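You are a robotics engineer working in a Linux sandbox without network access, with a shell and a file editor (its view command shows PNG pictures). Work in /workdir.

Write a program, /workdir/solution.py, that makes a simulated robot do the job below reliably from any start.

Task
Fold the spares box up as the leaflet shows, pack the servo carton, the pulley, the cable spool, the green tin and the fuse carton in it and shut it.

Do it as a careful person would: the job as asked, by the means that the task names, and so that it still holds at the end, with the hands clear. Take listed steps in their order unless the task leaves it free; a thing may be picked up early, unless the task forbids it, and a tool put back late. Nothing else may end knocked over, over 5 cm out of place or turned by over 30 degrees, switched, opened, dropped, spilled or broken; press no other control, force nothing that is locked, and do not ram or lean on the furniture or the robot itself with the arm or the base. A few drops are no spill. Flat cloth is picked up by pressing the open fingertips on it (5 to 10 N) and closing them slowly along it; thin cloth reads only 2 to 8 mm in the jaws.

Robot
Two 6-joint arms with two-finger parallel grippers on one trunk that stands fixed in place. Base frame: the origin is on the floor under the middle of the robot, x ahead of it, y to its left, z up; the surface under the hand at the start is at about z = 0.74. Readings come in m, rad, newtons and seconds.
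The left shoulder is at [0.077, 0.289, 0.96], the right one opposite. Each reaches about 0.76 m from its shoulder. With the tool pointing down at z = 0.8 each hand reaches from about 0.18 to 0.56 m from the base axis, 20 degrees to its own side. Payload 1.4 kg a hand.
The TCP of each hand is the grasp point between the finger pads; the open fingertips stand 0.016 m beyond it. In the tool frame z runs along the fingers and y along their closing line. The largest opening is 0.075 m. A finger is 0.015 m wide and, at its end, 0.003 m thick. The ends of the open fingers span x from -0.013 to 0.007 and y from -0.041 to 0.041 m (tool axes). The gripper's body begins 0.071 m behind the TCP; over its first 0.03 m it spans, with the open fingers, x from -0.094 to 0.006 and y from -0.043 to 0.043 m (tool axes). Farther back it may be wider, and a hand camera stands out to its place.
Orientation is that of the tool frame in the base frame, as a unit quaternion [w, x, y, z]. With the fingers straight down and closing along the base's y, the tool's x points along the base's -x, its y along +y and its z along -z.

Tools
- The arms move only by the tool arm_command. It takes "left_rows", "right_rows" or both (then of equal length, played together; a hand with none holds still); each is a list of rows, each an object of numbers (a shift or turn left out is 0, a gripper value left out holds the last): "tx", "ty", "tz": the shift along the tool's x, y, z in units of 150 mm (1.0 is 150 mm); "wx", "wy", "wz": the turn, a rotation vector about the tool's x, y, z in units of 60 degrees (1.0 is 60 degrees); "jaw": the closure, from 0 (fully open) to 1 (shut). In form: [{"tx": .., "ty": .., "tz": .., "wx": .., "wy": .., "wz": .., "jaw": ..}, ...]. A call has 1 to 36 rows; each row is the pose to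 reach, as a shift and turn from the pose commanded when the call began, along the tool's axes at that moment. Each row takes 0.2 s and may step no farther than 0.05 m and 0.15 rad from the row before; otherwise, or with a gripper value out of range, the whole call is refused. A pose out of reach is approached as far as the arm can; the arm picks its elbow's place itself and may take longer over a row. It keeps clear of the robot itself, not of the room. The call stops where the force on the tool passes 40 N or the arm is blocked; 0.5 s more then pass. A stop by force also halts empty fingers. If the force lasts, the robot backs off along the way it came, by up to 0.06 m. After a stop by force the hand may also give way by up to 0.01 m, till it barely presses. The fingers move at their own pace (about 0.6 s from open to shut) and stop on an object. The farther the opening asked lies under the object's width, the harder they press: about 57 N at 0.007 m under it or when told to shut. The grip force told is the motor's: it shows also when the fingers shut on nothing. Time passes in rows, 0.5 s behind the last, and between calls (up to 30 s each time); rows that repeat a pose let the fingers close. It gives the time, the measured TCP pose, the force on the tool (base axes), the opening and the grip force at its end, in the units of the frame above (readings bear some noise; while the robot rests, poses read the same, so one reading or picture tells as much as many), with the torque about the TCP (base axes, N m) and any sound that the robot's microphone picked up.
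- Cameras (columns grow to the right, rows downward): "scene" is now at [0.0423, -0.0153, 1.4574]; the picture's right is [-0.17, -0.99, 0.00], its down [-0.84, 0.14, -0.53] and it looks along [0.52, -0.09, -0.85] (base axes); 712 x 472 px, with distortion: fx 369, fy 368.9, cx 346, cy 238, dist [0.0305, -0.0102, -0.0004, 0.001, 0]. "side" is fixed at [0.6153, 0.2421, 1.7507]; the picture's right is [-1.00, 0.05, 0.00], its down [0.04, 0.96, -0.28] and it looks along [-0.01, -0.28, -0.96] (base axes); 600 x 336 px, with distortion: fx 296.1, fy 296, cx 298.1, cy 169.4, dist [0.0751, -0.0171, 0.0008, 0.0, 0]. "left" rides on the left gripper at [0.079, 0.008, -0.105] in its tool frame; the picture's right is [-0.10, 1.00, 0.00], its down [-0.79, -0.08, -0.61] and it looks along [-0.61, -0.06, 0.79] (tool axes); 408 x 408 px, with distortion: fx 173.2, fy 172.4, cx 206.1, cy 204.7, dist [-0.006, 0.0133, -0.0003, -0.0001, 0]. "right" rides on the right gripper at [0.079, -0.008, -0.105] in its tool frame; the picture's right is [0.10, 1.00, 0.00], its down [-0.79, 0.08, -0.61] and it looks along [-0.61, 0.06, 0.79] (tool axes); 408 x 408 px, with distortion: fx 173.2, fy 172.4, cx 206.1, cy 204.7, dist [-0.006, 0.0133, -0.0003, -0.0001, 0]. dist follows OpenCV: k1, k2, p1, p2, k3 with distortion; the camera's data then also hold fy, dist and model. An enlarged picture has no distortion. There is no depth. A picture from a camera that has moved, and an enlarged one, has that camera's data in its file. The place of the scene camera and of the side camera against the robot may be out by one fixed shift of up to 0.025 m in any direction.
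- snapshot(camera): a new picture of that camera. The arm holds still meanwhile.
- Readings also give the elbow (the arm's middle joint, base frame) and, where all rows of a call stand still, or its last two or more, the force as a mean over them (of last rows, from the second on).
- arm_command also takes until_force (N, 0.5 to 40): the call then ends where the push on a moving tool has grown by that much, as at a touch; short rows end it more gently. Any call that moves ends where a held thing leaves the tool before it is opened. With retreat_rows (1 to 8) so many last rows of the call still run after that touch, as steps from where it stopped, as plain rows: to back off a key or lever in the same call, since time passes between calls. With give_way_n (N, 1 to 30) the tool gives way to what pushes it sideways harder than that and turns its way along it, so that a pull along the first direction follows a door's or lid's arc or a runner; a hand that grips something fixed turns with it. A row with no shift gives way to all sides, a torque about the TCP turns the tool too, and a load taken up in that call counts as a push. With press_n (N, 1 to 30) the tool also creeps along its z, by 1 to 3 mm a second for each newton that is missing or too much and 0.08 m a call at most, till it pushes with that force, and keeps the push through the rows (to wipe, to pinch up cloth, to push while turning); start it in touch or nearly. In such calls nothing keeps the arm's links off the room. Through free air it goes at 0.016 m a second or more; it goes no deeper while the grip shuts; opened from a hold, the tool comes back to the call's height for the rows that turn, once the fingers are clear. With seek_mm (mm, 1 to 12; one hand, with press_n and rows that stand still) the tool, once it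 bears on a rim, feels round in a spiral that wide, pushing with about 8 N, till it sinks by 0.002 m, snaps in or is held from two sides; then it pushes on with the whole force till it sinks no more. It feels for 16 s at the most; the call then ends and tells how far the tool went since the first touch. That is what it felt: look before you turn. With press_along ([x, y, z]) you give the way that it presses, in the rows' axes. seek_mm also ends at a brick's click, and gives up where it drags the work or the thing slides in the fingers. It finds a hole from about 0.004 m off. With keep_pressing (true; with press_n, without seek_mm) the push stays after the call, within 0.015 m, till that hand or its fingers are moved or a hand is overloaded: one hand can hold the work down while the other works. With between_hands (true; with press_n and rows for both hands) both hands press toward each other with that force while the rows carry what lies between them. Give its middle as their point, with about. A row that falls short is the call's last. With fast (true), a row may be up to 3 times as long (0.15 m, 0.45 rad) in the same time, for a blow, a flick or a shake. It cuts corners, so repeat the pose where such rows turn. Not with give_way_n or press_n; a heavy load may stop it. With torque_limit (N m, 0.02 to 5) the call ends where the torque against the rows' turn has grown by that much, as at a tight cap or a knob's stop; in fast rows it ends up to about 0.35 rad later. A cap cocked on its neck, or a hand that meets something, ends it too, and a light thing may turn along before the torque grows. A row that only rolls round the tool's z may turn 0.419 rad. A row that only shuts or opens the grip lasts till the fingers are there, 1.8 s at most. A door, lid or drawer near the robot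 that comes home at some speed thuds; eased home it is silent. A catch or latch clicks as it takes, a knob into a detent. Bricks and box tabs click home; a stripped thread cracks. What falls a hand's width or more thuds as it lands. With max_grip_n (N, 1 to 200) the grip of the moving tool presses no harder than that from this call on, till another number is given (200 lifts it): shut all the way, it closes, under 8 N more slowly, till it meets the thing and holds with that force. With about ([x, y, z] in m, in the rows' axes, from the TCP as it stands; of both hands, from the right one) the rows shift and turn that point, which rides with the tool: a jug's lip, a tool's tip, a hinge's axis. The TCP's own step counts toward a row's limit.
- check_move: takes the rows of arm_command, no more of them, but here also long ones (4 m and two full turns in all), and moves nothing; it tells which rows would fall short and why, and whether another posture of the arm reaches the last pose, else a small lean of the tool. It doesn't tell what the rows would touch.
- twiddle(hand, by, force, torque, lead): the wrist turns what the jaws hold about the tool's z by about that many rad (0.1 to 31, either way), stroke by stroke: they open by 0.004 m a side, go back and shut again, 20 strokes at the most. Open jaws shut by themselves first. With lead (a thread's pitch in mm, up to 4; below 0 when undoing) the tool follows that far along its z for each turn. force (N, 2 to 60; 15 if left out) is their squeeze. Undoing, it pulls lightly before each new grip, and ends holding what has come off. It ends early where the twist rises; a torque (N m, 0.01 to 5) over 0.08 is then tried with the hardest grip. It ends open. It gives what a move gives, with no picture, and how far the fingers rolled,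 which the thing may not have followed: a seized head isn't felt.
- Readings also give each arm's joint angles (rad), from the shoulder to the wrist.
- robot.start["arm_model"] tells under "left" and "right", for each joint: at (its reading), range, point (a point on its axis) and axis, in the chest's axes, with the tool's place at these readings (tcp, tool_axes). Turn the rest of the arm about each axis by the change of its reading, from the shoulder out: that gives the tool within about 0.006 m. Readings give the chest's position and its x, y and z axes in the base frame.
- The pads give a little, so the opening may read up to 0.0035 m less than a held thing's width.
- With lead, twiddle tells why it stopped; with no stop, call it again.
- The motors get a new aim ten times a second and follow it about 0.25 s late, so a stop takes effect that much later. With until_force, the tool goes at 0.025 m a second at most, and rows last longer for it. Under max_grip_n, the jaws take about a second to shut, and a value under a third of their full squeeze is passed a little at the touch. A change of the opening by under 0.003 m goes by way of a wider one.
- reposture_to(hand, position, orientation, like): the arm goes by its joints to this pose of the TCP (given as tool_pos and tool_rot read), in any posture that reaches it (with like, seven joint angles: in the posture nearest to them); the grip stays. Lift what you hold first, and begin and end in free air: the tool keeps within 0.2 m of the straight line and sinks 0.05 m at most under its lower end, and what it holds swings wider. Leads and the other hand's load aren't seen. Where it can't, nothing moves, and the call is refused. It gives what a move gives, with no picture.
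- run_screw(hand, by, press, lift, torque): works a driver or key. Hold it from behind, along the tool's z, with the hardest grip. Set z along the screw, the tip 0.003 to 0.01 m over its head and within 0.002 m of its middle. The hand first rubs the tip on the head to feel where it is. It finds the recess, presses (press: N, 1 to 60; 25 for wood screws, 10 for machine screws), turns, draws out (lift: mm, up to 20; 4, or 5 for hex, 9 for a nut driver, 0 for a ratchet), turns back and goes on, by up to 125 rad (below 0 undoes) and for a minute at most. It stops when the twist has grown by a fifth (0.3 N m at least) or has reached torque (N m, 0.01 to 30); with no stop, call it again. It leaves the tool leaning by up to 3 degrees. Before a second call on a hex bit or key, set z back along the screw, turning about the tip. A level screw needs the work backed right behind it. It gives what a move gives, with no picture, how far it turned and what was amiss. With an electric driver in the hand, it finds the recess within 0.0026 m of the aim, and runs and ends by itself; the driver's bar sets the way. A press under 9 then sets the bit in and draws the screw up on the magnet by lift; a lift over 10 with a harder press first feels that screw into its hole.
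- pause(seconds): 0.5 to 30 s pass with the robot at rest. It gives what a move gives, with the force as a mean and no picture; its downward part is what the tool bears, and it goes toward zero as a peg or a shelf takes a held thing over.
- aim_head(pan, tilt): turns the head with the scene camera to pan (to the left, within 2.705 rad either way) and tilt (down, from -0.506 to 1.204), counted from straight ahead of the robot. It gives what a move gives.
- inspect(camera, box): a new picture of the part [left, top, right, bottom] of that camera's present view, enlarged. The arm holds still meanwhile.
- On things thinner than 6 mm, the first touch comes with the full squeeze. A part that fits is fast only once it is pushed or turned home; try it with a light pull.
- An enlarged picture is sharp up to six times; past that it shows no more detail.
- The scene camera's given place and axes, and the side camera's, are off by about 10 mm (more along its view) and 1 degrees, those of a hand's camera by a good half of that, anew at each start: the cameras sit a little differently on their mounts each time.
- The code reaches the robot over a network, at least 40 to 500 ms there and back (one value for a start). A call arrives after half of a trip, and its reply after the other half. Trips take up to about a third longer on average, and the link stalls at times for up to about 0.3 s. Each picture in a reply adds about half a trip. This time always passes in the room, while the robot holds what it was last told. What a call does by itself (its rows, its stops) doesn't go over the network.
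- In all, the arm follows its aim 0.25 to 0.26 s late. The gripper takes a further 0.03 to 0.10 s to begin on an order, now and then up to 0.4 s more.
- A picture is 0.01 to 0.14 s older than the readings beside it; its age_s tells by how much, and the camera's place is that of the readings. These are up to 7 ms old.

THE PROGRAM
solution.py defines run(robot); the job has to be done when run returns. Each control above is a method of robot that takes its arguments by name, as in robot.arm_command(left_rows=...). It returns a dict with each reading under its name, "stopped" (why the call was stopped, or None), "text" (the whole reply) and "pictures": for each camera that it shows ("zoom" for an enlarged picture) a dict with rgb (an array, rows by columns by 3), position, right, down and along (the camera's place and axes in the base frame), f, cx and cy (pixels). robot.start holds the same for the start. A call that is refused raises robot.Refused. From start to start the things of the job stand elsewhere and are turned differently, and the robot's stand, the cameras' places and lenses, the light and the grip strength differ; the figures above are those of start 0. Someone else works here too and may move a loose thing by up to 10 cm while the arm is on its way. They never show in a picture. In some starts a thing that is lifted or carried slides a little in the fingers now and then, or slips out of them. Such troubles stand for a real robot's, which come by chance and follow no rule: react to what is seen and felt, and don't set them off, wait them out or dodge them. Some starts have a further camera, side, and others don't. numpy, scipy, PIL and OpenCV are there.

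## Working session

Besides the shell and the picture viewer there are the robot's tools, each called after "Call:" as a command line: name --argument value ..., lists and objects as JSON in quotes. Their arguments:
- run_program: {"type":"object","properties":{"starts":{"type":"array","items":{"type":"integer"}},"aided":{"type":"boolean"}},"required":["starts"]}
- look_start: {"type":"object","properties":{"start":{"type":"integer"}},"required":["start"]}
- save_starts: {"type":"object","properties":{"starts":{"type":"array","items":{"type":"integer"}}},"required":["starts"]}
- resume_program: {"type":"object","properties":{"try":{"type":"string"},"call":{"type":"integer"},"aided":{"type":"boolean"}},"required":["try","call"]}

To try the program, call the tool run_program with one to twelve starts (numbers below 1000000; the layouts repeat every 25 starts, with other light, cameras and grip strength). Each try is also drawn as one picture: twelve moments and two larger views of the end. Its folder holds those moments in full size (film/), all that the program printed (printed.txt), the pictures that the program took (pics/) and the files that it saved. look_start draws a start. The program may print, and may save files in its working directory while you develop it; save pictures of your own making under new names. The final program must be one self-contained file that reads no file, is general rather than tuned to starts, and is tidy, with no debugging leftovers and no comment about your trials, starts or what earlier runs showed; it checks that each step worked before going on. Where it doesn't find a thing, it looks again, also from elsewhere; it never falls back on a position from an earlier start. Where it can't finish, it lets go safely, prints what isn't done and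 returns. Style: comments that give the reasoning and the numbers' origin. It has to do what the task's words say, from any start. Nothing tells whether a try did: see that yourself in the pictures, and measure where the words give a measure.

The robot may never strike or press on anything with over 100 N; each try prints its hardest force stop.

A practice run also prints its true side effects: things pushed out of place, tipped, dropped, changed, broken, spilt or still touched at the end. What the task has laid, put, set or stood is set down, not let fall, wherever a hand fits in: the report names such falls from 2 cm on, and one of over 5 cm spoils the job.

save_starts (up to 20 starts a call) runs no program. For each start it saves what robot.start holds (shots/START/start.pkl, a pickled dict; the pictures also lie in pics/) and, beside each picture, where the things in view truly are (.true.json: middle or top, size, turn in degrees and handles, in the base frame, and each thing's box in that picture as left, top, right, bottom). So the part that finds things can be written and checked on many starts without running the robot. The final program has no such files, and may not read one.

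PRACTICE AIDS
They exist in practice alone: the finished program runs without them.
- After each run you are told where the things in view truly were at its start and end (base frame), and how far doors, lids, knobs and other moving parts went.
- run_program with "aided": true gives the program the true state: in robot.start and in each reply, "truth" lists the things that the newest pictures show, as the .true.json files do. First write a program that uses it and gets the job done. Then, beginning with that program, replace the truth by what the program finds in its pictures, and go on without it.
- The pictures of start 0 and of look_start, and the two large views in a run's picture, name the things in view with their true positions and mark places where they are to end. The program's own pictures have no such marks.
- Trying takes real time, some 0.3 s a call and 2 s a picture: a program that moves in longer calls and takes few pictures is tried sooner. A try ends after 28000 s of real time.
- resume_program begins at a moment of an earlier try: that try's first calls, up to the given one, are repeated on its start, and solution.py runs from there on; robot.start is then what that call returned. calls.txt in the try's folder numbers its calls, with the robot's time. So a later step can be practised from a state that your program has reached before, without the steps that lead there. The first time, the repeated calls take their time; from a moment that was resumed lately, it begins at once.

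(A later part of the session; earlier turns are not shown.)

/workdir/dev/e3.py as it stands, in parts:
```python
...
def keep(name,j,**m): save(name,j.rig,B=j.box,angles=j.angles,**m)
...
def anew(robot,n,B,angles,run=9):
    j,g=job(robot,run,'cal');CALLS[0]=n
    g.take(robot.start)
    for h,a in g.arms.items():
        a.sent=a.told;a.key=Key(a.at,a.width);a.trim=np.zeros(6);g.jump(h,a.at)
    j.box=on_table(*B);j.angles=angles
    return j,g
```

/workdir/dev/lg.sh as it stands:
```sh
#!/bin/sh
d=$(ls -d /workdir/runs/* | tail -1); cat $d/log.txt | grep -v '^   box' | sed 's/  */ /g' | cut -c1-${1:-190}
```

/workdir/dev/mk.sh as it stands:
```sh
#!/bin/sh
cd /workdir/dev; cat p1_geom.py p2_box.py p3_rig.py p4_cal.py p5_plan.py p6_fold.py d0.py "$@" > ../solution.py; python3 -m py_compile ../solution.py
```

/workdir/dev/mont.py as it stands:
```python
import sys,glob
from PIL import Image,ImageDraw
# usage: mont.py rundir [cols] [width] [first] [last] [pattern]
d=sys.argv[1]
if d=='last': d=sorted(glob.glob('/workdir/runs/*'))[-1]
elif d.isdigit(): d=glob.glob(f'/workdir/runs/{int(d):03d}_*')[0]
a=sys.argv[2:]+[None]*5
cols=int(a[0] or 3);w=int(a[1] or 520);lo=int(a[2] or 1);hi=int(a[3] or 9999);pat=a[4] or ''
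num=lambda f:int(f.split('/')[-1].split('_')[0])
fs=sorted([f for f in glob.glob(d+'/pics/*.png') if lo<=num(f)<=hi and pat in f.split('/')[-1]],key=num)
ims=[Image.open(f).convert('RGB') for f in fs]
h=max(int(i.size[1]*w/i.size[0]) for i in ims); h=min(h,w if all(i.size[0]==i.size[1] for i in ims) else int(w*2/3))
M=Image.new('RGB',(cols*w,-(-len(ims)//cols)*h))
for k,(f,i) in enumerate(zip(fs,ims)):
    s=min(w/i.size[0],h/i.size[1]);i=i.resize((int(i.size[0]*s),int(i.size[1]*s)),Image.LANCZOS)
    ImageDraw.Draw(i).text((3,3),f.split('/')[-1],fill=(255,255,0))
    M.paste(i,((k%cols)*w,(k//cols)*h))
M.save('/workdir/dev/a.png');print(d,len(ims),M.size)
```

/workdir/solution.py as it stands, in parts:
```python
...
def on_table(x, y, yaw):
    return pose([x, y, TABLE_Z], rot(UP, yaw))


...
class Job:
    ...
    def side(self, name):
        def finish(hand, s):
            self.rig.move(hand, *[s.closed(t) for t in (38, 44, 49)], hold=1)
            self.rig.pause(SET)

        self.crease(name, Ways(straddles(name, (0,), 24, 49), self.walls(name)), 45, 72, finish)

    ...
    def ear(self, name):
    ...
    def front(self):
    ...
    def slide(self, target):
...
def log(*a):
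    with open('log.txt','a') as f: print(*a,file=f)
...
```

```bash
cd /workdir/dev; cat p6_fold.py
```

```text
# ---------------------------------------------------------------- ways to fold
# A crease keeps half of a brief bend, and 0.6 of it once it has been held for SET seconds.
SET = 12.0
SIDES = ('left side', 'right side')
COMPASS = [np.array([cos(a), sin(a), 0.0]) for a in range(0, 360, 45)]


def leant(direction, deg):
    """The turn that leans an upright hand this far towards a level direction."""
    return rot(cross(UP, direction), deg)


def leans(*degrees):
    return [(0, EX)] + [(deg, direction) for deg in degrees for direction in COMPASS]


class Straddle:
    """Hand poses for folding a flap that lies on the table, with one hand.

    The inner fingertip pins the card 'inset' mm inside the crease and the outer pad holds the
    flap's edge. Tilting the hand about the inner tip lifts the edge; nothing has to get under it.
    """

    def __init__(self, name, along, flip, pitch, inset, box=np.eye(4), press=20.0):
        self.name, self.along, self.flip, self.pitch, self.inset, self.press = name, along, flip, pitch, inset, press
        _, point, away, _ = PANELS[name]
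        out = np.array([*away, 0.0])
        self.frame = box @ pose(np.array([*point, 0.0]) + along * np.abs(cross(UP, out)), np.column_stack([out, cross(UP, out), UP]))

    def moved(self, inset, box):
        return Straddle(self.name, self.along, self.flip, self.pitch, inset, box, self.press)

    def closed(self, tilt):
        """The flap lies flat against the outer pad, at 90 degrees more than the tilt."""
        return self.key(tilt, self.inset * cos(tilt) + 1.5, self.inset * cos(tilt) - 2)

    def over(self, angle):
        """The outer tip, where it lay at a tilt of 49 degrees, presses the flap on to this angle."""
        r = self.inset * sin(49)
        x, z = self.inset + r * cos(angle) + 3 * sin(angle), r * sin(angle) - 1.5 * cos(angle) - 1.5
        return self.key(math.degrees(math.atan2(z, x)), math.hypot(x, z) - 3, math.hypot(x, z) - 6)

    def key(self, tilt, opening, jaw=None, press=None, above=0.0):
        """The inner tip stays put when the fingers stand 'opening' apart; jaw is what is asked of them."""
        F = self.frame
        pin = apply(F, [-self.inset, 0, CARD + 5 * abs(sin(self.pitch)) + 3 * sin(max(tilt, 0)) + above])
        R = F[:3, :3] @ rot(-EY, tilt) @ rot(EX, self.pitch) @ axes(-UP, [0, self.flip, 0])
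        middle = pin + F[:3, :3] @ [cos(tilt), 0, sin(tilt)] * opening / 2
        return Key(pose(middle, R), opening if jaw is None else jaw, -(self.press if press is None else press) * UP, at=pin)


def straddles(name, alongs, inset, tilt):
    for (k, along), flip, pitch in itertools.product(enumerate(alongs), (1, -1), (0, -10, 10, -20, 20)):
        s = Straddle(name, along, flip, pitch, inset)
        yield Way([s.key(0, 75, above=70), s.key(-3, 75), s.key(30, 60), s.key(tilt, 20)], 0.4 * abs(pitch) + k, straddle=s)


def wall_grips(names, pitches, ys=(0, -30, 30)):
    for name, flip, pitch, y in itertools.product(names, (1, -1), pitches, ys):
        yield pose([PANELS[name][1][0], y, 20], rot(EX, pitch) @ axes(-UP, [0, flip, 0])), pitch, y


def holds(spots, sides, ys):
    """Ways to hold the box down: shut fingers on one of these spots, or a grip on one of these sides."""
    for (k, spot), (deg, direction) in itertools.product(enumerate(spots), leans(18, 32, 44)):
        for roll in (0, 50, -50) if deg else range(0, 360, 45):
            R = leant(direction, deg) @ axes(-UP, rot(UP, roll) @ direction)
            key = Key(pose([*spot, CARD + 5 * sin(deg)], R), 0, -18 * UP)
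            yield Way([key.raised(80), key], 0.06 * deg + 0.3 * k)
    for G, pitch, y in wall_grips(sides, (0, -15, 15, -30, 30, -42, 42), ys):
        key = Key(G, 30, -14 * UP)
        yield Way([key.raised(70), key], 1 + 0.04 * abs(pitch))


EAR_BEND = 142.0


def ear_keys(name, rest, lean, rolls, steps):
    """Shut fingers push an ear round its crease; the side wall rests at 'rest' degrees.

    A push near the crease would tip the side inwards till the ear jams on the card below, so it
    lands 15 mm from the ear's end. Also returns how far the fingers overhang the ear on the whole.
    """
    side, (_, y), (_, away), outline = PANELS[name]
    across = PANELS[side][2][0]
    spot = [across * (HALF_W + 23), away * (max(abs(p[1]) for p in outline) - 15), CARD / 2]
    keys, overhang = [], []
    for part in np.linspace(0, 1, steps + 1):
        angle, roll = -20 + part * (EAR_BEND + 20), rolls[0] + part * (rolls[1] - rolls[0])
        R = lean @ axes(-UP, [across * sin(roll), -away * cos(roll), 0])
        # The push stands the side upright as it goes.
        E = panel_poses({side: np.interp(angle, [0, 60], [rest, 85]), name: angle})[name]
        push, nose = unit(E[:3, 2] * [1, 1, 0]), NOSE @ R.T
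        low = nose[nose[:, 2] <= 16]
        lead = (low @ push).max()
        touch = np.average(low, axis=0, weights=np.exp(low @ push - lead)) * [1, 1, 0]
        touch += push * (lead - touch @ push)
        overhang.append((lead - (nose[:8] @ push).max()) / 16)
        keys.append(Key(pose(apply(E, spot) - touch - push * CARD / 2, R), 0, push * max(angle, 0) / EAR_BEND))
    return keys, max(overhang[0] / 2.5, overhang[1] / 1.6, *overhang[2:])


def ear_pushes(name, rest):
    wall = box_points({PANELS[name][0]: 85}, [n for n in PANELS if n != PANELS[name][0]])
    for (deg, direction), first, turn in itertools.product(leans(14, 28), range(-140, 121, 20), (0, 45, 90)):
        lean, rolls = leant(direction, deg), (first, first + turn)
        keys, overhang = ear_keys(name, rest, lean, rolls, 4)
        if overhang < 0.38 and wall.query(np.concatenate([apply(key.T, NOSE) for key in keys]))[0].min() > 6:
            yield Way([keys[0].raised(60), *keys, keys[2].raised(60)], 0.1 * deg + 0.02 * turn + 15 * overhang, lean=lean, rolls=rolls)


# The way of the fingertip that rolls the front wall over: y, z, the force (y, z) needed there, the
# hand's outward lean and its opening. It follows from a model of three creases bending in series.
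# The tip keeps pushing inwards until the outer finger is low enough to catch the front wall.
ROLL_OVER = [(-184, 7, 0, 0, 12, 4), (-166, 10, 2, 0, 12, 4), (-151, 26, 2, 0.5, 12, 20), (-127, 43, 2, 0, 12, 40),
             (-102, 59, 3, -1, 10, 46), (-74, 65, 3, -2, 5, 46), (-50, 60, 3, -3, 0, 46), (-44, 50, 3, -6, -5, 46),
             (-44, 38, 2, -8, -10, 46), (-47, 30, 0, -8, -10, 32), (-55, 22, 0, -6, -5, 20), (-64, 18, 1, -2, 0, 10)]


def roll_over_keys(x, flip, share, pitch):
    keys = []
    for y, z, fy, fz, lean, jaw in ROLL_OVER:
        R = rot(EX, share * lean) @ rot(EY, pitch) @ axes(-UP, [flip, 0, 0])
        tip = np.array([x, y, z + 5 * abs(sin(pitch))])
        keys.append(Key(pose(tip - R[:, 1] * np.sign(R[1, 1]) * (jaw / 2 + 1.5), R), jaw, [0, fy, fz], at=tip))
    return keys + [Key(pose([x, -73.1, 20], R), 9)]


def roll_overs():
    for x, flip, share, pitch in itertools.product((0, -35, 35, -65, 65), (1, -1), (1, 0.4), (0, -12, 12, -24, 24)):
        keys = roll_over_keys(x, flip, share, pitch)
        yield Way([keys[0].raised(60), keys[0], keys[4], keys[8], keys[-1], keys[-1].raised(70)],
                  0.03 * abs(x) + 8 * (1 - share) + 0.2 * abs(pitch), shape=(x, flip, share, pitch))


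def tipping(G, deg):
    """The key for a grip G on a side wall when the floor is tipped so far; the table takes the back crease's moment."""
    return Key(tipped(deg) @ G, 0, -UP * deg / 18, at=np.array([G[0, 3], 121.7, 0]))


def tips(turns, pitches):
    """Ways to grip a side wall with the floor at the first of these angles, and to take it through the rest."""
    for G, pitch, y in wall_grips(SIDES, pitches):
        keys = [tipping(G, deg).with_jaw(30) for deg in turns]
        yield Way([keys[0].raised(70), *keys, keys[-1].raised(70)], 0.05 * abs(pitch - max(turns) / 2) + 0.03 * abs(y), G=G)


# ---------------------------------------------------------------- the job

class Job:
    def __init__(self, rig, box, room):
        self.rig, self.box, self.room = rig, box, room
        self.angles = {}

    def walls(self, *without):
        return box_points(self.angles, without)

    def go(self, hand, key, load=0.0):
        walls, back = self.walls(), inverse(self.box)
        travel(self.rig, self.room, hand, key, lambda points: walls.query(apply(back, points))[0], load)

    def park(self, *hands):
        for hand in hands or SIDE:
            if np.abs(gap(self.rig[hand].key.T, parked(hand))[:3]).max() > 10:
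                self.go(hand, Key(parked(hand)))

    def refresh(self, hand, doubt=None, mm=8.0, deg=3.0):
        """Measures the box's place, and the creases in doubt, from the hand camera as it stands."""
        arm = self.rig[hand]
        camera = arm.camera
        guess = inverse(self.box) @ camera
        slide = jacobian(lambda v: gap(guess, pose([*v[:2], 0], rot(UP, v[2])) @ guess), np.zeros(3), [0.01] * 3)[1]
        cov = slide @ np.diag([mm ** 2, mm ** 2, deg ** 2]) @ slide.T + spread(1.0, 0.4)
        doubt = {**{k: 6.0 for k, a in self.angles.items() if a}, **(doubt or {})}
        fit = fit_box(self.rig.picture(hand), guess, cov, self.angles, doubt, widest=14)
        log('   fit', hand, fit.count, round(fit.share, 2), *[f"{''.join(w[0] for w in k.split())}{fit.angles[k]:.0f}({fit.doubt[k]:.0f})" for k in doubt if fit.doubt[k] < 0.8 * doubt[k]])
        if fit.count > 60 and fit.share < 0.4:
            raise Failed('lost')
        if fit.count < 120 or fit.share < 0.6:
            return None
        seen = camera @ inverse(fit.camera)
        # Keep the spot under the fingers exact when the pose is laid flat on the table.
        spot = apply(inverse(seen), [*arm.at[:2, 3], TABLE_Z])
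        turn = rot(UP, yaw_of(seen))
        self.box = on_table(*(arm.at[:3, 3] - turn @ spot)[:2], yaw_of(seen))
        log('   box', self.box[:2, 3], round(yaw_of(self.box), 1))
        return fit

    def prepare(self, ways, holds=None):
        choice = choose(self.rig, self.room, self.box, ways, holds)
        if choice is None:
            raise Failed('no way')
        log('choice', choice.hand, round(choice.score, 1), choice.way.cost, choice.hold and choice.hold.cost)
        return choice

    def begin(self, choice):
        """Brings the hand over its work, with the other one parked or holding the box."""
        hand, helper = choice.hand, other(choice.hand)
        if choice.hold is None:
            self.park(helper)
        else:
            self.park(hand)
            self.go(helper, choice.hold.keys[0].within(self.box))
            key = choice.hold.keys[1].within(self.box)
            if key.jaw:
                self.rig.move(helper, key.raised(0))
                self.rig.grip(helper, 0, 5, max_grip_n=200)
                self.rig.move(helper, key.with_jaw(0), hold=1)
            else:
                self.rig.move(helper, key.raised(8), key.raised(0), key, step=14, hold=1)
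        self.go(hand, choice.way.keys[0].within(self.box))

    def let_go(self, choice):
        helper = other(choice.hand)
        key = self.rig[helper].key
        jaw = choice.hold.keys[1].jaw
        self.rig.move(helper, key.raised(0), *[key.raised(0).with_jaw(jaw)] * 3, key.raised(75).with_jaw(jaw))

    def stroke(self, hand, s, length, rest, tilts):
        """Lifts a flap from its rest by tilting the hand. Returns the hand's tilt, or None if it was stopped."""
        rig, arm = self.rig, self.rig[hand]

        press = s.press

        def span(tilt):
            rise = min(length, s.inset * sin(max(tilt, 0)) + length * sin(rest))
            return s.inset * cos(tilt) + max(1.5, math.sqrt(length ** 2 - rise ** 2))

        # The jaws take up their slack under a light press, since tips that slide under load trip the
        # force stop. The squeeze acts against the pinning tip's friction, about half of the press.
        reach = span(0)
        if (rig.move(hand, s.key(-3, 75, press=0, above=8), s.key(-3, 75, press=0), *[s.key(-3, 75, press=6)] * 2,
                     *[s.key(-3, reach, reach - 2, press=6)] * 4, s.key(-3, reach, reach - 2, press=press / 1.5),
                     *[s.key(-3, reach, reach - 2, press=press)] * 2, *[s.key(-3, reach, reach - 9, press=press)] * 2,
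                     step=14, max_grip_n=press * (0.55 if rest < 6 else 0.44))):
            T(self, hand, 'stopped')
            return None
        short = min(0.0, arm.width + 1.5 - span(0))
        stopped = rig.move(hand, *[s.key(t, span(t), span(t) + short - 9) for t in tilts])
        T(self, hand, f'stroke {span(tilts[-1]):.0f}')
        return None if stopped else tilts[-1]

    def crease(self, name, ways, length, goal, finish=None):
        """Folds a flap that lies on the table till it rests at 'goal' degrees or more."""
        rig, choice = self.rig, self.prepare(ways)
        hand, s = choice.hand, choice.way.straddle
        log(name, s.along, s.flip, s.pitch)
        self.begin(choice)
        for _ in range(9):
            creases = {name: 15, 'inner': 10} if name == 'top' else {name: 15}
            fit = self.refresh(hand, creases)
            self.angles.update({k: max(0.0, fit.angles[k]) for k in creases})
            rest = self.angles[name] + 0.87 * self.angles['inner'] if name == 'top' else self.angles[name]
            if rest >= goal:
                return
            s = s.moved(min(68.5 - length * cos(rest), 75 - length), self.box)
            rig.move(hand, s.key(-3, 75, press=0, above=20))
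            # While the flap is flat, only the pad's last 3 mm bear on it, so that stroke is short. The
            # wall top shares its bend with the inner wall, and needs a long one to keep any of it.
            tilts = (0, 3, 6, 10, 14, 18) if rest < 6 else (2, 8, 13, 19, 25, 30)
            tilt = self.stroke(hand, s, length, rest, tilts if finish else (*tilts, tilts[-1] / 2 + 18, 37)) or 0
            if tilt and not finish:
                rig.pause(SET)
                T(self, hand, 'held')
            if not tilt:
                s.press = max(15.0, s.press - 3)
            self.angles[name] = min(rest + 15, 45) if finish else self.angles[name] + 5
            # Under about 25 degrees of rest, closing the jaws only drags the box along.
            if finish and tilt and rest > 22 and not rig.move(hand, s.closed(30), step=3, hold=2) and rig[hand].width < s.inset + 4:
                finish(hand, s)
                T(self, hand, 'bent')
                self.angles[name] = goal + 5
                rig.move(hand, s.key(22, 50, press=8))
            else:
                rig.move(hand, s.key(tilt, 75, press=8))
            rig.move(hand, s.key(tilt / 3, 75, press=0, above=3), s.key(0, 75, press=0, above=70), hold=1)
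        raise Failed(f'the {name} would not fold')

    def side(self, name):
        def finish(hand, s):
            self.rig.move(hand, *[s.closed(t) for t in (38, 44, 49)], hold=1)
            self.rig.pause(SET)

        self.crease(name, Ways(straddles(name, (0,), 24, 49), self.walls(name)), 45, 72, finish)

    def ear_ways(self, name):
        side = PANELS[name][0]
        across, away = PANELS[side][2][0], PANELS[name][2][1]
        spots = [(-across * x, -away * y) for x, y in ((40, 30), (0, 30), (70, -10), (-40, 40))]
        spots += [(x, y) for x in (-60, 60) for y in (-120, 110, 200)]
        return (Ways(ear_pushes(name, self.angles[side]), self.walls(name)),
                Ways(holds(spots, [s for s in SIDES if s != side], (0, -35, 35)), self.walls()))

    def roll_ways(self):
        spots = [(x, y) for y in (35, 15, 50) for x in (0, -40, 40, -75, 75)]
        return (Ways(roll_overs(), self.walls('top', 'inner', 'left front ear', 'right front ear')),
                Ways(holds(spots, SIDES, (35, 10)), self.walls()))

    def ear(self, name):
        rig, side = self.rig, PANELS[name][0]
        choice = self.prepare(*self.ear_ways(name))
        hand = choice.hand
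        log(name, choice.way.rolls)
        self.begin(choice)
        self.refresh(hand)
        keys = [key.within(self.box) for key in ear_keys(name, self.angles[side], choice.way.lean, choice.way.rolls, 10)[0]]
        rig.move(hand, *keys, hold=1)
        T(self, hand, 'bent')
        if rig[hand].lag > 18:
            raise Failed('jam')
        rig.settle(hand, 2.5)
        rig.pause(SET)
        T(self, hand, 'held')
        rig.move(hand, *[key.raised(0) for key in keys[-2:4:-1]], keys[5].raised(60), hold=1)
        self.angles[name] = 80
        self.refresh(hand, {name: 15})
        T(self, hand, 'left')
        self.let_go(choice)

    def front(self):
        rig = self.rig
        self.crease('top', Ways(straddles('top', (0, -25, 25, -92, 92), 19, 37), self.walls()), 50.4, 20)
        choice = self.prepare(*self.roll_ways())
        hand = choice.hand
        log('roll', choice.way.shape)
        self.begin(choice)
        self.refresh(hand)
        keep('roll', self, choice=(hand, choice.way.shape))
        self.roll(hand, choice.way.shape)
        self.let_go(choice)

    def roll(self, hand, shape):
        rig = self.rig
        keys = [key.within(self.box) for key in roll_over_keys(*shape)]
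        for k, key in enumerate(keys):
            rig.move(hand, key, step=8, hold=1, max_grip_n=200)
            if k == 0:
                rig.settle(hand)
            if k % 2 == 0:
                peek(rig, hand)
            T(self, hand, f'key {k}')
        rig.grip(hand, 0, 5)
        peek(rig, hand)
        T(self, hand, 'pinched')
        rig.grip(hand, 30, 3)
        rig.move(hand, rig[hand].key.raised(70), hold=1)
        self.angles.update({'front': 90, 'top': 90, 'inner': 90, 'left side': 90, 'right side': 90, 'left front ear': 90, 'right front ear': 90})
        self.refresh(hand)
        T(self, hand, 'left')

    def tip(self, turns, pitches):
        rig, choice = self.rig, self.prepare(Ways(tips(turns, pitches), box_points({})))
        hand, G = choice.hand, choice.way.G
        self.begin(choice)
        fit = self.refresh(hand)
        start = fit.angles.get('floor', 0) if fit else turns[0]
        rig.move(hand, tipping(G, start).raised(0).with_jaw(30).within(self.box), hold=1)
        rig.settle(hand, 2.5)
        rig.grip(hand, 0, 5, max_grip_n=200)
        for deg in turns[1:]:
            rig.move(hand, *[tipping(G, a).within(self.box) for a in np.linspace(start, deg, 9)[1:]], turn=5, hold=1)
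            T(self, hand, f'tipped {deg}')
            start = deg
            if deg == max(turns):
                rig.pause(SET)
        key = rig[hand].key.raised(0)
        rig.move(hand, key, *[key.with_jaw(30)] * 3, key.raised(70).with_jaw(30), hold=1)
        return hand

    def back(self):
        hand = self.tip((0, 36, 72, 36), (20, 28, 36, 44, 52, 60))
        self.angles['floor'] = 35
        fit = self.refresh(hand, {'floor': 10})
        if fit:
            self.angles['floor'] = fit.angles['floor']
        T(self, hand, 'left')

    def lay_down(self):
        rest = self.angles['floor']
        hand = self.tip((rest, 0), (0, 15, 30, 45))
        self.angles.update({'floor': 0, 'back': rest})
        fit = self.refresh(hand, {'back': 10, 'lid': 6})
        if fit:
            self.angles.update({k: fit.angles[k] for k in ('back', 'lid')})
        T(self, hand, 'left')

    def tuck_ways(self, name):
        return Ways(straddles(name, (0, -40, 40) if name == 'flap' else (205, 220, 190), 32, 49), self.walls(name))

    def tuck(self, name):
        def finish(hand, s):
            self.rig.move(hand, *[s.closed(t) for t in (38, 44, 49)], hold=1)
            T(self, hand, 'closed')
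            self.rig.move(hand, *[s.over(a) for a in (145, 153, 161, 168, 174)], hold=1, step=3, turn=4, max_grip_n=14)
            self.rig.pause(SET)
            peek(self.rig, hand)
            T(self, hand, 'over')
            self.rig.move(hand, s.over(155), s.over(140))

        self.crease(name, self.tuck_ways(name), 35.2 if name == 'flap' else 36.2, 90, finish)

    def slide(self, target):
        rig = self.rig
        names = [name for name in SIDES if self.angles.get(name, 0) > 55]
        moves = [inverse(self.box) @ blend(self.box, target, s) for s in (0, 0.5, 1)]
        tip = self.angles.get('floor', 0)
        ways = []
        for G, pitch, y in wall_grips(names, tip + np.array([0, -15, 15, -30, 30])):
            G = tipped(tip) @ G
            ways.append(Way([Key(G, 30).raised(70), *[Key(M @ G, 30) for M in moves], Key(moves[-1] @ G, 30).raised(70)],
                            0.2 * abs(pitch - tip) + 0.03 * abs(y), G=G))
        choice = self.prepare(Ways(ways, box_points({})))
        hand, G = choice.hand, choice.way.G
        self.begin(choice)
        self.refresh(hand)
        rig.move(hand, Key(self.box @ G, 30))
        rig.grip(hand, 0, 5, max_grip_n=40)
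        rig.move(hand, Key(target @ G, 0), step=10, turn=3, hold=1)
        self.box = target
        rig.grip(hand, 30, 3)
        rig.move(hand, Key(target @ G).raised(70), hold=1)
        self.refresh(hand)
        T(self, hand, 'slid')
```

```bash
cd /workdir/dev; cat > e2.py <<'EOF'
def run(robot):
    j,g=anew(robot,77,(337,123,-84),{'right side':76})
    try:
        j.slide(on_table(400,30,-90))
        j.side('left side')
        j.slide(on_table(440,10,-92))
        keep('sides',j)
        for n in ('left front ear','right front ear','left back ear','right back ear'):
            j.ear(n)
        keep('ears',j)
        j.front()
        keep('front',j)
    except Exception as e:
        import traceback;log(traceback.format_exc()[-600:])
EOF
./mk.sh e3.py e2.py; grep -n "left side\|choice\|slid" /workdir/runs/029*/log.txt | head -20; grep -n "slide" /workdir/runs/029*/solution.py | tail -3
```

```text
1:choice left 10.1 0.0 None
2:left side 0 1 0
21:choice left 25.0 0.0 None
26:123 slid t242 at(-110 1 86) lag(1 1 4) 0d w40.1 F(0 2 -1) ls=82 lbe=-1 lfe=-1 box (441 13 742 -92 0) 
28:choice right 19.8 3.6004312521819166 0.6
37:choice left 20.8 3.6000152267573426 0.6
46:choice right 20.2 3.341879325464582 1.08
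55:choice left 19.2 5.762970774762385 0.0
65:choice right 19.0 6.0 None
1215:        # The jaws take up their slack under a light press, since tips that slide under load trip the
1327:    def slide(self, target):
1426:    j.slide(on_table(436,10,-92));keep('sides',j)
```

View /workdir/shots/16/pics/000_scene.png

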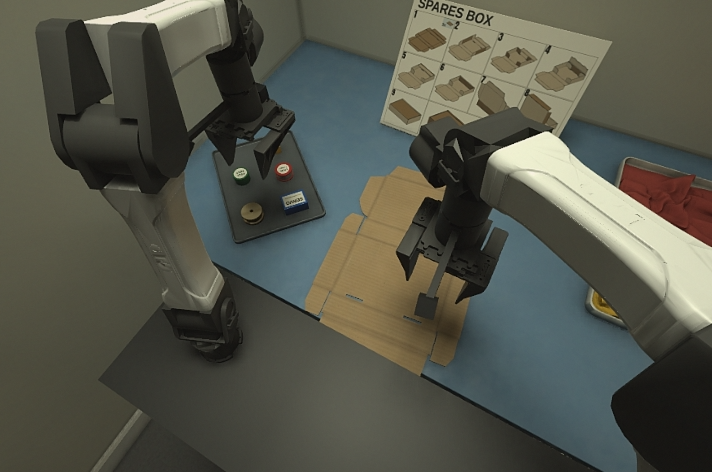

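```bash
cd /workdir/dev; cat > e2.py <<'EOF'
def run(robot):
    j,g=anew(robot,77,(337,123,-84),{'right side':76})
    try:
        j.side('left side')
        j.slide(on_table(440,10,-92))
        keep('sides',j)
        for n in ('left front ear','right front ear','left back ear','right back ear'):
            j.ear(n)
        keep('ears',j)
        j.front()
        keep('front',j)
    except Exception as e:
        import traceback;log(traceback.format_exc()[-600:])
EOF
./mk.sh e3.py e2.py
```

```text
(no output)
```

Call:
resume_program --try "027_start16" --call 77 --aided true

```text
start 16: the program ran to its end; ended at 537 s after 142 calls; force stops 0; side effects: none; picture: runs/031_start16/film.png
truly, at the start (base frame, m): spares box middle [0.343, 0.111, 0.741], turned -84.0 degrees; servo carton middle [0.406, 0.399, 0.757], turned 139.0 degrees; spares box inside top [0.345, 0.112, 0.743], turned -84.0 degrees; pulley middle [0.334, 0.469, 0.756], turned 139.0 degrees; cable spool middle [0.473, 0.474, 0.756], turned 139.0 degrees; green tin middle [0.412, 0.559, 0.756], turned 139.0 degrees; fuse carton middle [0.526, 0.551, 0.755], turned 139.0 degrees; spares box right front ear middle [0.257, -0.033, 0.741], turned to -0.0 degrees (shut 90.0, open 0.0); spares box front wall middle [0.244, 0.1, 0.741], turned to -0.0 degrees (shut 90.0, open 0.0); spares box wall top middle [0.219, 0.098, 0.741], turned to -0.0 degrees (shut 90.0, open 0.0); spares box inner wall middle [0.193, 0.095, 0.741], turned to -0.0 degrees (shut 90.0, open 0.0); spares box right side middle [0.358, -0.022, 0.741], turned to 0.0 degrees (shut 90.0, open 0.0); spares tray middle [0.432, 0.503, 0.746], turned 139.0 degrees; spares box left side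 middle [0.328, 0.245, 0.741], turned to 0.0 degrees (shut 90.0, open 0.0); spares box right back ear middle [0.456, -0.011, 0.741], turned to 0.0 degrees (shut 90.0, open 0.0); spares box back wall middle [0.442, 0.122, 0.741], turned to -0.0 degrees (shut 90.0, open 0.0)
truly, at the end (base frame, m): spares box middle [0.444, 0.014, 0.741], turned -93.0 degrees; servo carton middle [0.406, 0.399, 0.757], turned 139.0 degrees; spares box inside top [0.446, 0.014, 0.743], turned -93.0 degrees; pulley middle [0.334, 0.469, 0.756], turned 139.0 degrees; cable spool middle [0.473, 0.474, 0.756], turned 139.0 degrees; green tin middle [0.412, 0.559, 0.756], turned 139.0 degrees; fuse carton middle [0.526, 0.551, 0.755], turned 139.0 degrees; spares box left front ear middle [0.363, 0.109, 0.769], turned to 64.0 degrees (shut 90.0, open 0.0); spares box right back ear middle [0.518, -0.085, 0.771], turned to 78.5 degrees (shut 90.0, open 0.0); spares box inner wall middle [0.31, 0.021, 0.772], turned to 0.9 degrees (shut 90.0, open 0.0); spares box right side middle [0.438, -0.104, 0.763], turned to 71.9 degrees (shut 90.0, open 0.0); spares box front wall middle [0.345, 0.019, 0.744], turned to 6.2 degrees (shut 90.0, open 0.0); spares box wall top middle [0.321, 0.02, 0.749], turned to 55.9 degrees (shut 90.0, open 0.0); spares box back wall middle [0.543, 0.009, 0.742], turned to 0.1 degrees (shut 90.0, open 0.0); spares box left side middle [0.45, 0.13, 0.764], turned to 78.3 degrees (shut 90.0, open 0.0); spares box right front ear middle [0.361, -0.074, 0.772], turned to 79.6 degrees (shut 90.0, open 0.0)
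truly, parts that move: spares box right front ear turns from 90 (shut) to 0 (open) degrees: -0 at the start, -0 to 136.8 on the way, 79.6 at the end; spares box front wall turns from 90 (shut) to 0 (open) degrees: -0 at the start, -0.2 to 21.5 on the way, 6.2 at the end; spares box wall top turns from 90 (shut) to 0 (open) degrees: -0 at the start, -0 to 108.3 on the way, 55.9 at the end; spares box inner wall turns from 90 (shut) to 0 (open) degrees: -0 at the start, -1 to 12.4 on the way, 0.9 at the end; spares box right side turns from 90 (shut) to 0 (open) degrees: 0 at the start, 0 to 82.3 on the way, 71.9 at the end; spares box left side turns from 90 (shut) to 0 (open) degrees: 0 at the start, 0 to 133.1 on the way, 78.3 at the end; spares box right back ear turns from 90 (shut) to 0 (open) degrees: 0 at the start, 0 to 141 on the way, 78.5 at the end; spares box back wall turns from 90 (shut) to 0 (open) degrees: -0 at the start, -0 to 0.7 on the way, 0.1 at the end
```

```bash
cd /workdir/dev; ./lg.sh 170
```

```text
choice left 10.1 0.0 None
left side 0 1 0
 fit left 666 0.99 rs73(1) ls-1(1)
85 stroke 67 t154 at(-120 1 14) lag(-0 -1 1) 1d w57.5 F(-1 1 16) ls=6 box (345 135 741 -85 0) 
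 fit left 626 0.99 rs73(1) ls4(1)
91 stroke 66 t169 at(-121 0 14) lag(2 -0 0) 0d w61.0 F(-2 0 19) ls=35 box (345 137 741 -85 0) 
 fit left 626 0.99 rs73(1) ls10(1)
97 stroke 61 t184 at(-116 2 18) lag(2 -2 2) 1d w51.0 F(-0 1 20) ls=48 box (346 134 741 -85 0) 
 fit left 587 0.99 rs73(1) ls20(1)
103 stroke 58 t200 at(-114 1 17) lag(4 -1 2) 1d w46.6 F(-2 -0 14) ls=64 box (347 128 741 -85 0) 
 fit left 563 0.99 rs73(1) ls31(1)
109 stroke 50 t211 at(-106 1 15) lag(3 -1 2) 0d w39.7 F(-0 1 17) ls=92 rs=75 
112 bent t228 at(-95 0 10) lag(6 -0 3) 0d w17.1 F(-3 -1 19) ls=133 
 fit left 439 0.98 rs73(1) ls78(0)
choice left 25.0 0.0 None
 fit left 611 0.97 rs73(1) ls77(0)
 fit left 653 0.98 rs73(1) ls78(0)
123 slid t244 at(-109 4 87) lag(2 1 3) 1d w30.0 F(-1 0 -0) ls=79 box (443 14 742 -92 0) 
saved sides after call 123
choice left 18.7 5.185509593726253 1.08
left front ear (60, 60)
 fit left 307 0.77 rs73(4)
129 bent t271 at(-85 -45 27) lag(5 1 -0) 1d w0.4 F(-0 -1 0) lfe=139 
131 held t285 at(-80 -42 27) lag(-0 -2 -0) 0d w0.4 F(-0 -1 0) ls=77 
 fit left 588 0.88 rs72(5) ls76(0)
133 left t287 at(-76 -99 85) lag(-3 1 2) 1d w0.4 F(-1 0 -0) lfe=81 
choice right 17.8 5.506620689952989 0.6
right front ear (60, 60)
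 fit right 204 0.87 ls84(2) lfe81(1)
140 bent t319 at(85 -49 28) lag(-5 2 -1) 1d w0.0 F(0 -1 0) rfe=137 rs=82 
142 held t332 at(81 -45 26) lag(-1 -2 1) 1d w0.0 F(0 -1 0) rs=79 
 fit right 574 0.91 ls86(2) lfe80(1)
144 left t335 at(72 -101 84) lag(5 -1 3) 1d w0.0 F(-1 1 -1) rfe=80 rs=76 
choice left 17.5 6.393651994140381 1.08
left back ear (80, 80)
 fit left 455 0.95 rs76(2) rfe80(1)
151 bent t364 at(-87 57 26) lag(5 -4 0) 1d w0.3 F(1 2 1) lbe=141 ls=84 
155 held t380 at(-81 53 29) lag(-1 -0 -2) 0d w0.4 F(0 0 1) lbe=130 ls=75 
 fit left 711 0.97 rs82(2) rfe82(1)
157 left t382 at(-85 97 85) lag(-6 -1 2) 1d w0.4 F(1 -1 -0) lbe=76 
choice right 16.4 7.501624216950037 1.08
right back ear (-40, 50)
 fit right 459 0.97 rs75(1)
164 bent t415 at(85 50 25) lag(-3 -1 2) 1d w0.0 F(-1 2 0) rbe=141 rs=78 
168 held t431 at(80 48 27) lag(1 1 -0) 0d w0.0 F(-0 1 -0) rbe=136 rs=75 
 fit right 591 0.94 rs70(1) ls75(1) lbe76(1) rbe73(2)
170 left t434 at(78 102 90) lag(7 -2 -2) 2d w0.0 F(-0 -0 1) rbe=79 rs=71 
saved ears after call 171
choice right 15.0 10.0 None
top 25 1 -20
 fit right 553 0.93 ls77(1) lbe74(1) t1(4) i-0(4)
177 stroke 63 t453 at(29 -136 20) lag(-4 7 5) 2d w49.3 F(0 -3 19) wt=12 box (441 14 742 -92 0) 
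178 held t466 at(29 -136 20) lag(-4 7 5) 2d w49.3 F(-1 -1 18) 
 fit right 527 0.92 ls77(1) lbe74(2) t8(4) i3(4)
184 stroke 61 t478 at(28 -132 21) lag(-3 5 4) 2d w52.7 F(-3 -1 16) iw=12 wt=49 
185 held t490 at(28 -132 21) lag(-3 5 4) 2d w52.7 F(-1 -1 18) 
 fit right 535 0.92 ls77(1) lbe74(2) t20(3) i6(4)
choice left 9.1 11.55 1.6800000000000002
roll (-65, -1, 0.4, -24)
 fit left 327 0.86 rs78(3) t19(2) i7(3)
saved roll after call 192
195 key 0 t511 at(-65 -188 8) lag(0 1 1) 0d w2.4 F(0 1 0) iw=-1 wt=25 
196 key 1 t512 at(-63 -172 11) lag(-2 2 1) 1d w2.4 F(1 -3 1) 
198 key 2 t514 at(-66 -173 22) lag(1 10 5) 2d w19.8 F(0 -4 0) iw=3 wt=32 box (443 14 741 -92 0) 
199 key 3 t515 at(-67 -169 35) lag(2 20 8) 4d w39.6 F(1 -6 2) iw=8 wt=47 fw=2 
201 key 4 t517 at(-67 -135 53) lag(2 9 7) 2d w45.4 F(0 -5 -1) iw=11 wt=73 fw=14 
202 key 5 t519 at(-67 -119 56) lag(2 20 10) 4d w45.4 F(1 -5 0) wt=88 fw=22 
204 key 6 t521 at(-66 -76 58) lag(1 1 4) 1d w46.0 F(0 -3 2) iw=6 fw=9 wt=95 
205 key 7 t522 at(-67 -71 45) lag(2 2 8) 1d w46.0 F(1 -3 2) fw=6 wt=108 
207 key 8 t524 at(-73 -88 27) lag(8 20 14) 4d w46.1 F(0 -2 3) fw=2 wt=94 
208 key 9 t525 at(-77 -100 15) lag(12 35 19) 8d w32.2 F(0 -2 2) lfe=62 iw=4 wt=88 fw=6 
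210 key 10 t526 at(-78 -105 10) lag(13 38 14) 8d w18.8 F(1 -4 4) lfe=48 wt=93 fw=3 
211 key 11 t528 at(-77 -107 10) lag(12 36 11) 8d w12.9 F(-1 -5 6) lfe=44 iw=-1 wt=96 fw=-0 ls=79 
213 key 12 t529 at(-77 -107 10) lag(12 34 10) 8d w12.7 F(-2 -4 3) 
215 pinched t531 at(-77 -108 10) lag(12 35 10) 8d w11.7 F(-2 -4 6) 
 fit left 355 0.46 rs82(3) f81(1)
218 left t534 at(-64 -81 84) lag(-1 8 6) 2d w30.1 F(-0 -0 -0) lfe=64 iw=1 fw=6 wt=56 
saved front after call 219
```

```bash
cd /workdir; ls runs/031_start16/pics | tail -14; python3 dev/mont.py last 4 400 190 220 '*zoom*'; cat dev/sim2.py | head -80
```

```text
241_zoom.json
241_zoom.png
244_zoom.json
244_zoom.png
247_zoom.json
247_zoom.png
250_zoom.json
250_zoom.png
253_zoom.json
253_zoom.png
255_zoom.json
255_zoom.png
258_left.json
258_left.png
import numpy as np
# planar quasi-static model of the front roll-over. y inward, z up
Ls=np.array([45.1,6.8,46.0]);k=4.3*57.3 # N mm/rad
def pts(th):
    a=np.cumsum(th);d=np.c_[-np.cos(a),np.sin(a)];return np.vstack([[-76.5,1.5],[-76.5,1.5]+np.cumsum(d*Ls[:,None],0)]),d
def sim(path,mu,rest,verbose=False,mu_pad=1.0):
    th=np.radians([0,rest/2,rest/2]);tp=th.copy();hand=np.array(path[0][:2],float);out=[];ft={}
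    K=np.array([.3,.6])
    for seg,(a,b) in enumerate(zip(path,path[1:])):
        a,b=np.array(a,float),np.array(b,float);N=2500
        for s in np.minimum(1,np.arange(N)/(N*.8)):
            y,z,fy,fz,lean,jaw=a+s*(b-a);c,sn=np.cos(np.radians(lean)),np.sin(np.radians(lean))
            up=np.array([-sn,c]);inn=np.array([c,sn]) # finger axis (up), closing line inward
            P,d=pts(th);tau=-k*(th-tp);F=K*([y,z]-hand)+[fy,fz]
            tau[0]-=max(0,th[0]-np.radians(94))*600;tau[1]-=max(0,th[1]-np.radians(100))*3000
            tau[2]-=max(0,th[1]+th[2]-np.radians(181))*3000
            ot=hand-inn*(jaw+3)
            faces=[(hand+inn*1.5,up*.95+inn*.3,mu),(hand-inn*1.5,up,mu_pad),(ot+inn*1.5,up,mu_pad)]
            C=[]
            for i in range(3): # tips against panels
                for n_,t in enumerate((hand,ot)):
                    u=np.clip((t-P[i])@d[i],0,Ls[i]);q=P[i]+u*d[i];v=t-q;D=np.hypot(*v)
                    if D<3:C.append((('t',i,n_),i,q,-v/D,3-D,max(mu,.8)))
            for i in range(3): # panel corners against faces
                for n_,(o,e,m) in enumerate(faces):
                    e=e/np.hypot(*e);u=(P[i+1]-o)@e;v=P[i+1]-o-u*e;D=np.hypot(*v)
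                    if 0<u<68 and D<1.5:C.append((('c',i,n_),i,P[i+1],v/D,1.5-D,m))
            new={};Js=[]
            for key,i,q,n,pen,m in C:
                t=np.array([-n[1],n[0]]);fn=8*pen;f=np.clip(ft.get(key,0),-m*fn,m*fn);f2=fn*n+f*t
                J=np.array([[(q-P[j])[1],-(q-P[j])[0]] if j<=i else [0,0] for j in range(3)]);tau+=J@f2;F-=f2;new[key]=f;Js.append((key,J,t))
            dth=tau/3e5*np.array([1,1,1]);dh=F/30
            dth=np.linalg.solve(Hs(P),tau)
            for key,J,t in Js:new[key]-=4*((J.T@dth-dh)@t)
            ft=new;th=np.maximum(th+dth,0);hand=hand+dh;tp=np.maximum(tp,.5*th-np.radians(7))
        out.append(np.degrees(th).round())
        if verbose:print(seg+1,b,'hand',hand.round(),'ang',out[-1],'edge',pts(th)[0][3].round(),'F',(K*(b[:2]-hand)+b[2:4]).round(1))
    return out
def Hs(P):
    H=np.eye(3)*3000
    for i in range(3):
        J=np.array([[(P[i+1]-P[j])[1],-(P[i+1]-P[j])[0]] if j<=i else [0,0] for j in range(3)]);H+=J@J.T*30
    return H
if __name__=='__main__':
    path=[(-184,6,0,0,20,48),(-168,8,2,0,20,48),(-152,26,2,.5,20,48),(-127,44,2,0,15,48),(-102,60,2.5,0,10,48),(-76,67,3,-1,10,48),(-53,62,2,-3,10,48),(-50,53,0,-4,7,48),(-51,40,-2,-4,3,40),(-58,30,-4,-2,0,30),(-66,24,-5,0,0,22)]
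    for mu,rest in((.4,20),(1,14)):print(mu,rest);sim(path,mu,rest,True)Traceback (most recent call last):
  File "/workdir/dev/mont.py", line 12, in <module>
    h=max(int(i.size[1]*w/i.size[0]) for i in ims); h=min(h,w if all(i.size[0]==i.size[1] for i in ims) else int(w*2/3))
ValueError: max() iterable argument is empty
```

View /workdir/dev/a.png

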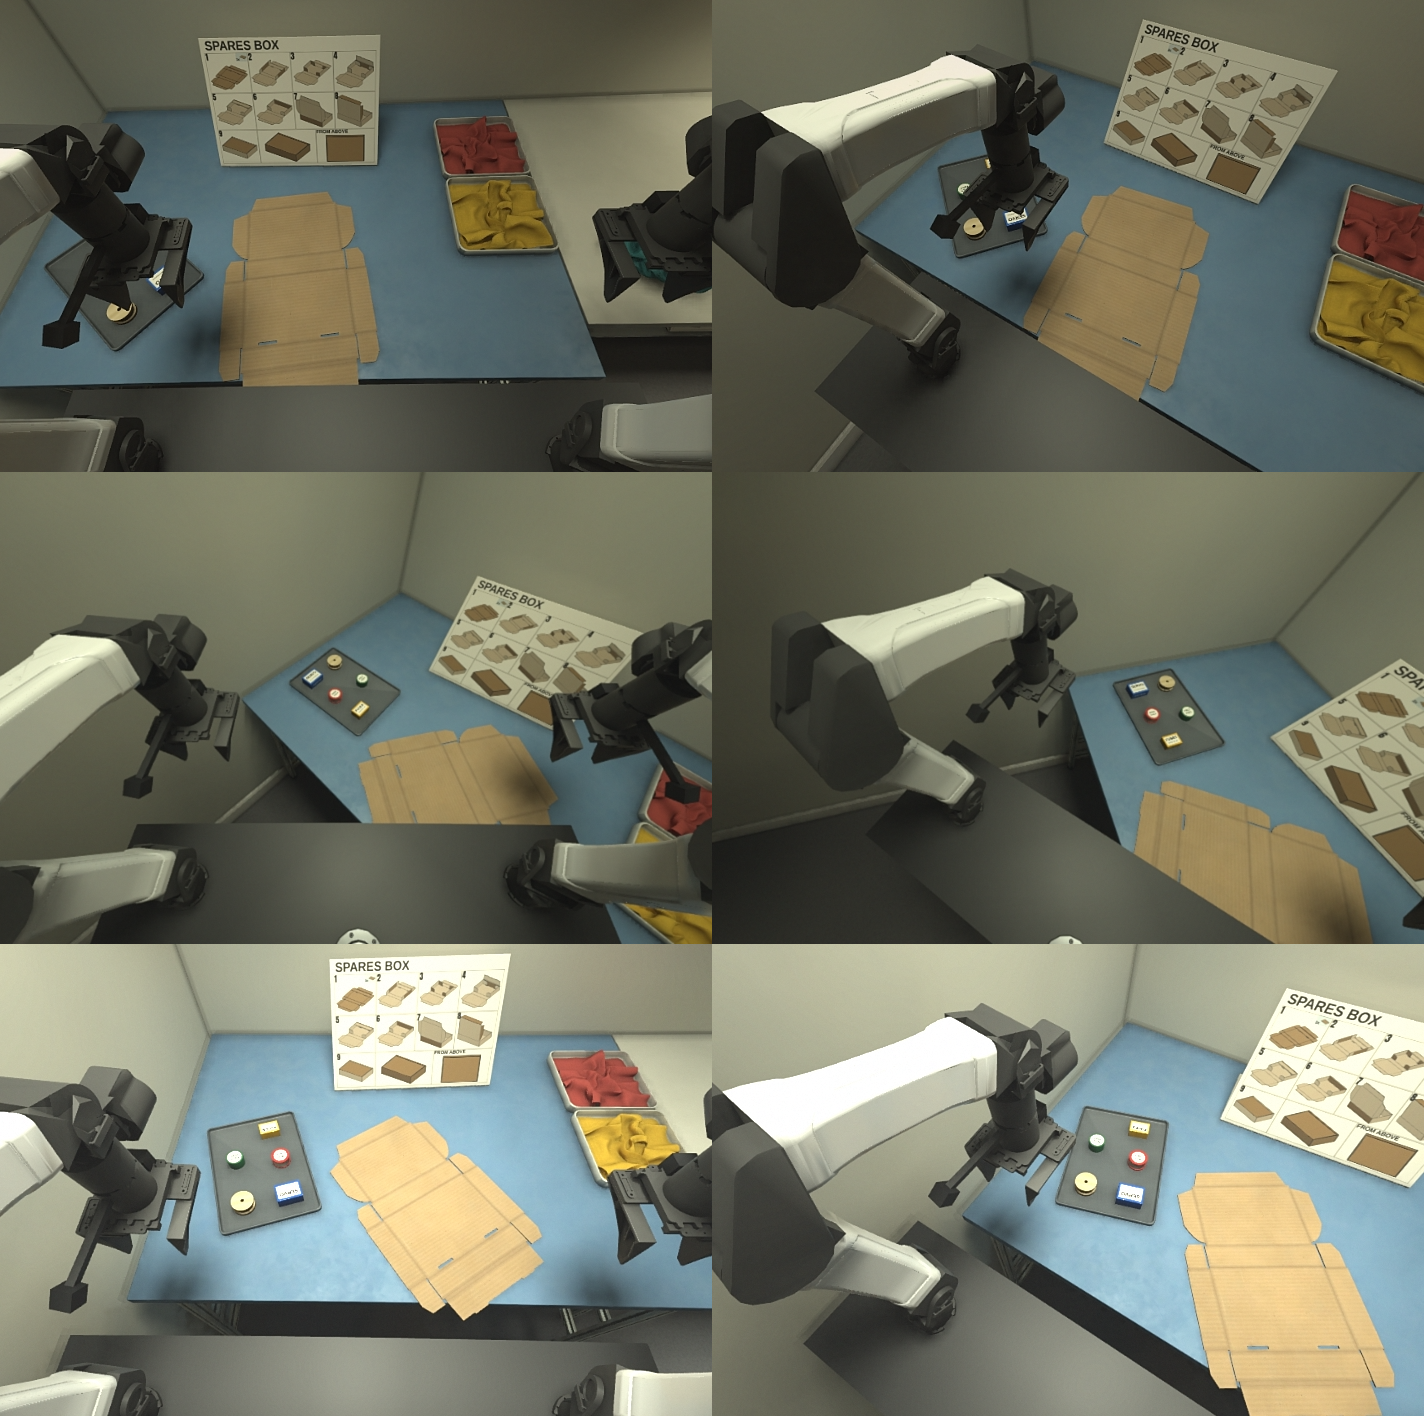

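```bash
cd /workdir; python3 dev/mont.py last 4 380 225 260 '*'; ls runs/031_start16/pics/*.png | tail -16
```

```text
runs/031_start16/pics/192_left.png
runs/031_start16/pics/199_right.png
runs/031_start16/pics/207_right.png
runs/031_start16/pics/211_right.png
runs/031_start16/pics/219_right.png
runs/031_start16/pics/227_right.png
runs/031_start16/pics/231_left.png
runs/031_start16/pics/234_zoom.png
runs/031_start16/pics/237_zoom.png
runs/031_start16/pics/241_zoom.png
runs/031_start16/pics/244_zoom.png
runs/031_start16/pics/247_zoom.png
runs/031_start16/pics/250_zoom.png
runs/031_start16/pics/253_zoom.png
runs/031_start16/pics/255_zoom.png
runs/031_start16/pics/258_left.pngTraceback (most recent call last):
  File "/workdir/dev/mont.py", line 12, in <module>
    h=max(int(i.size[1]*w/i.size[0]) for i in ims); h=min(h,w if all(i.size[0]==i.size[1] for i in ims) else int(w*2/3))
ValueError: max() iterable argument is empty
```

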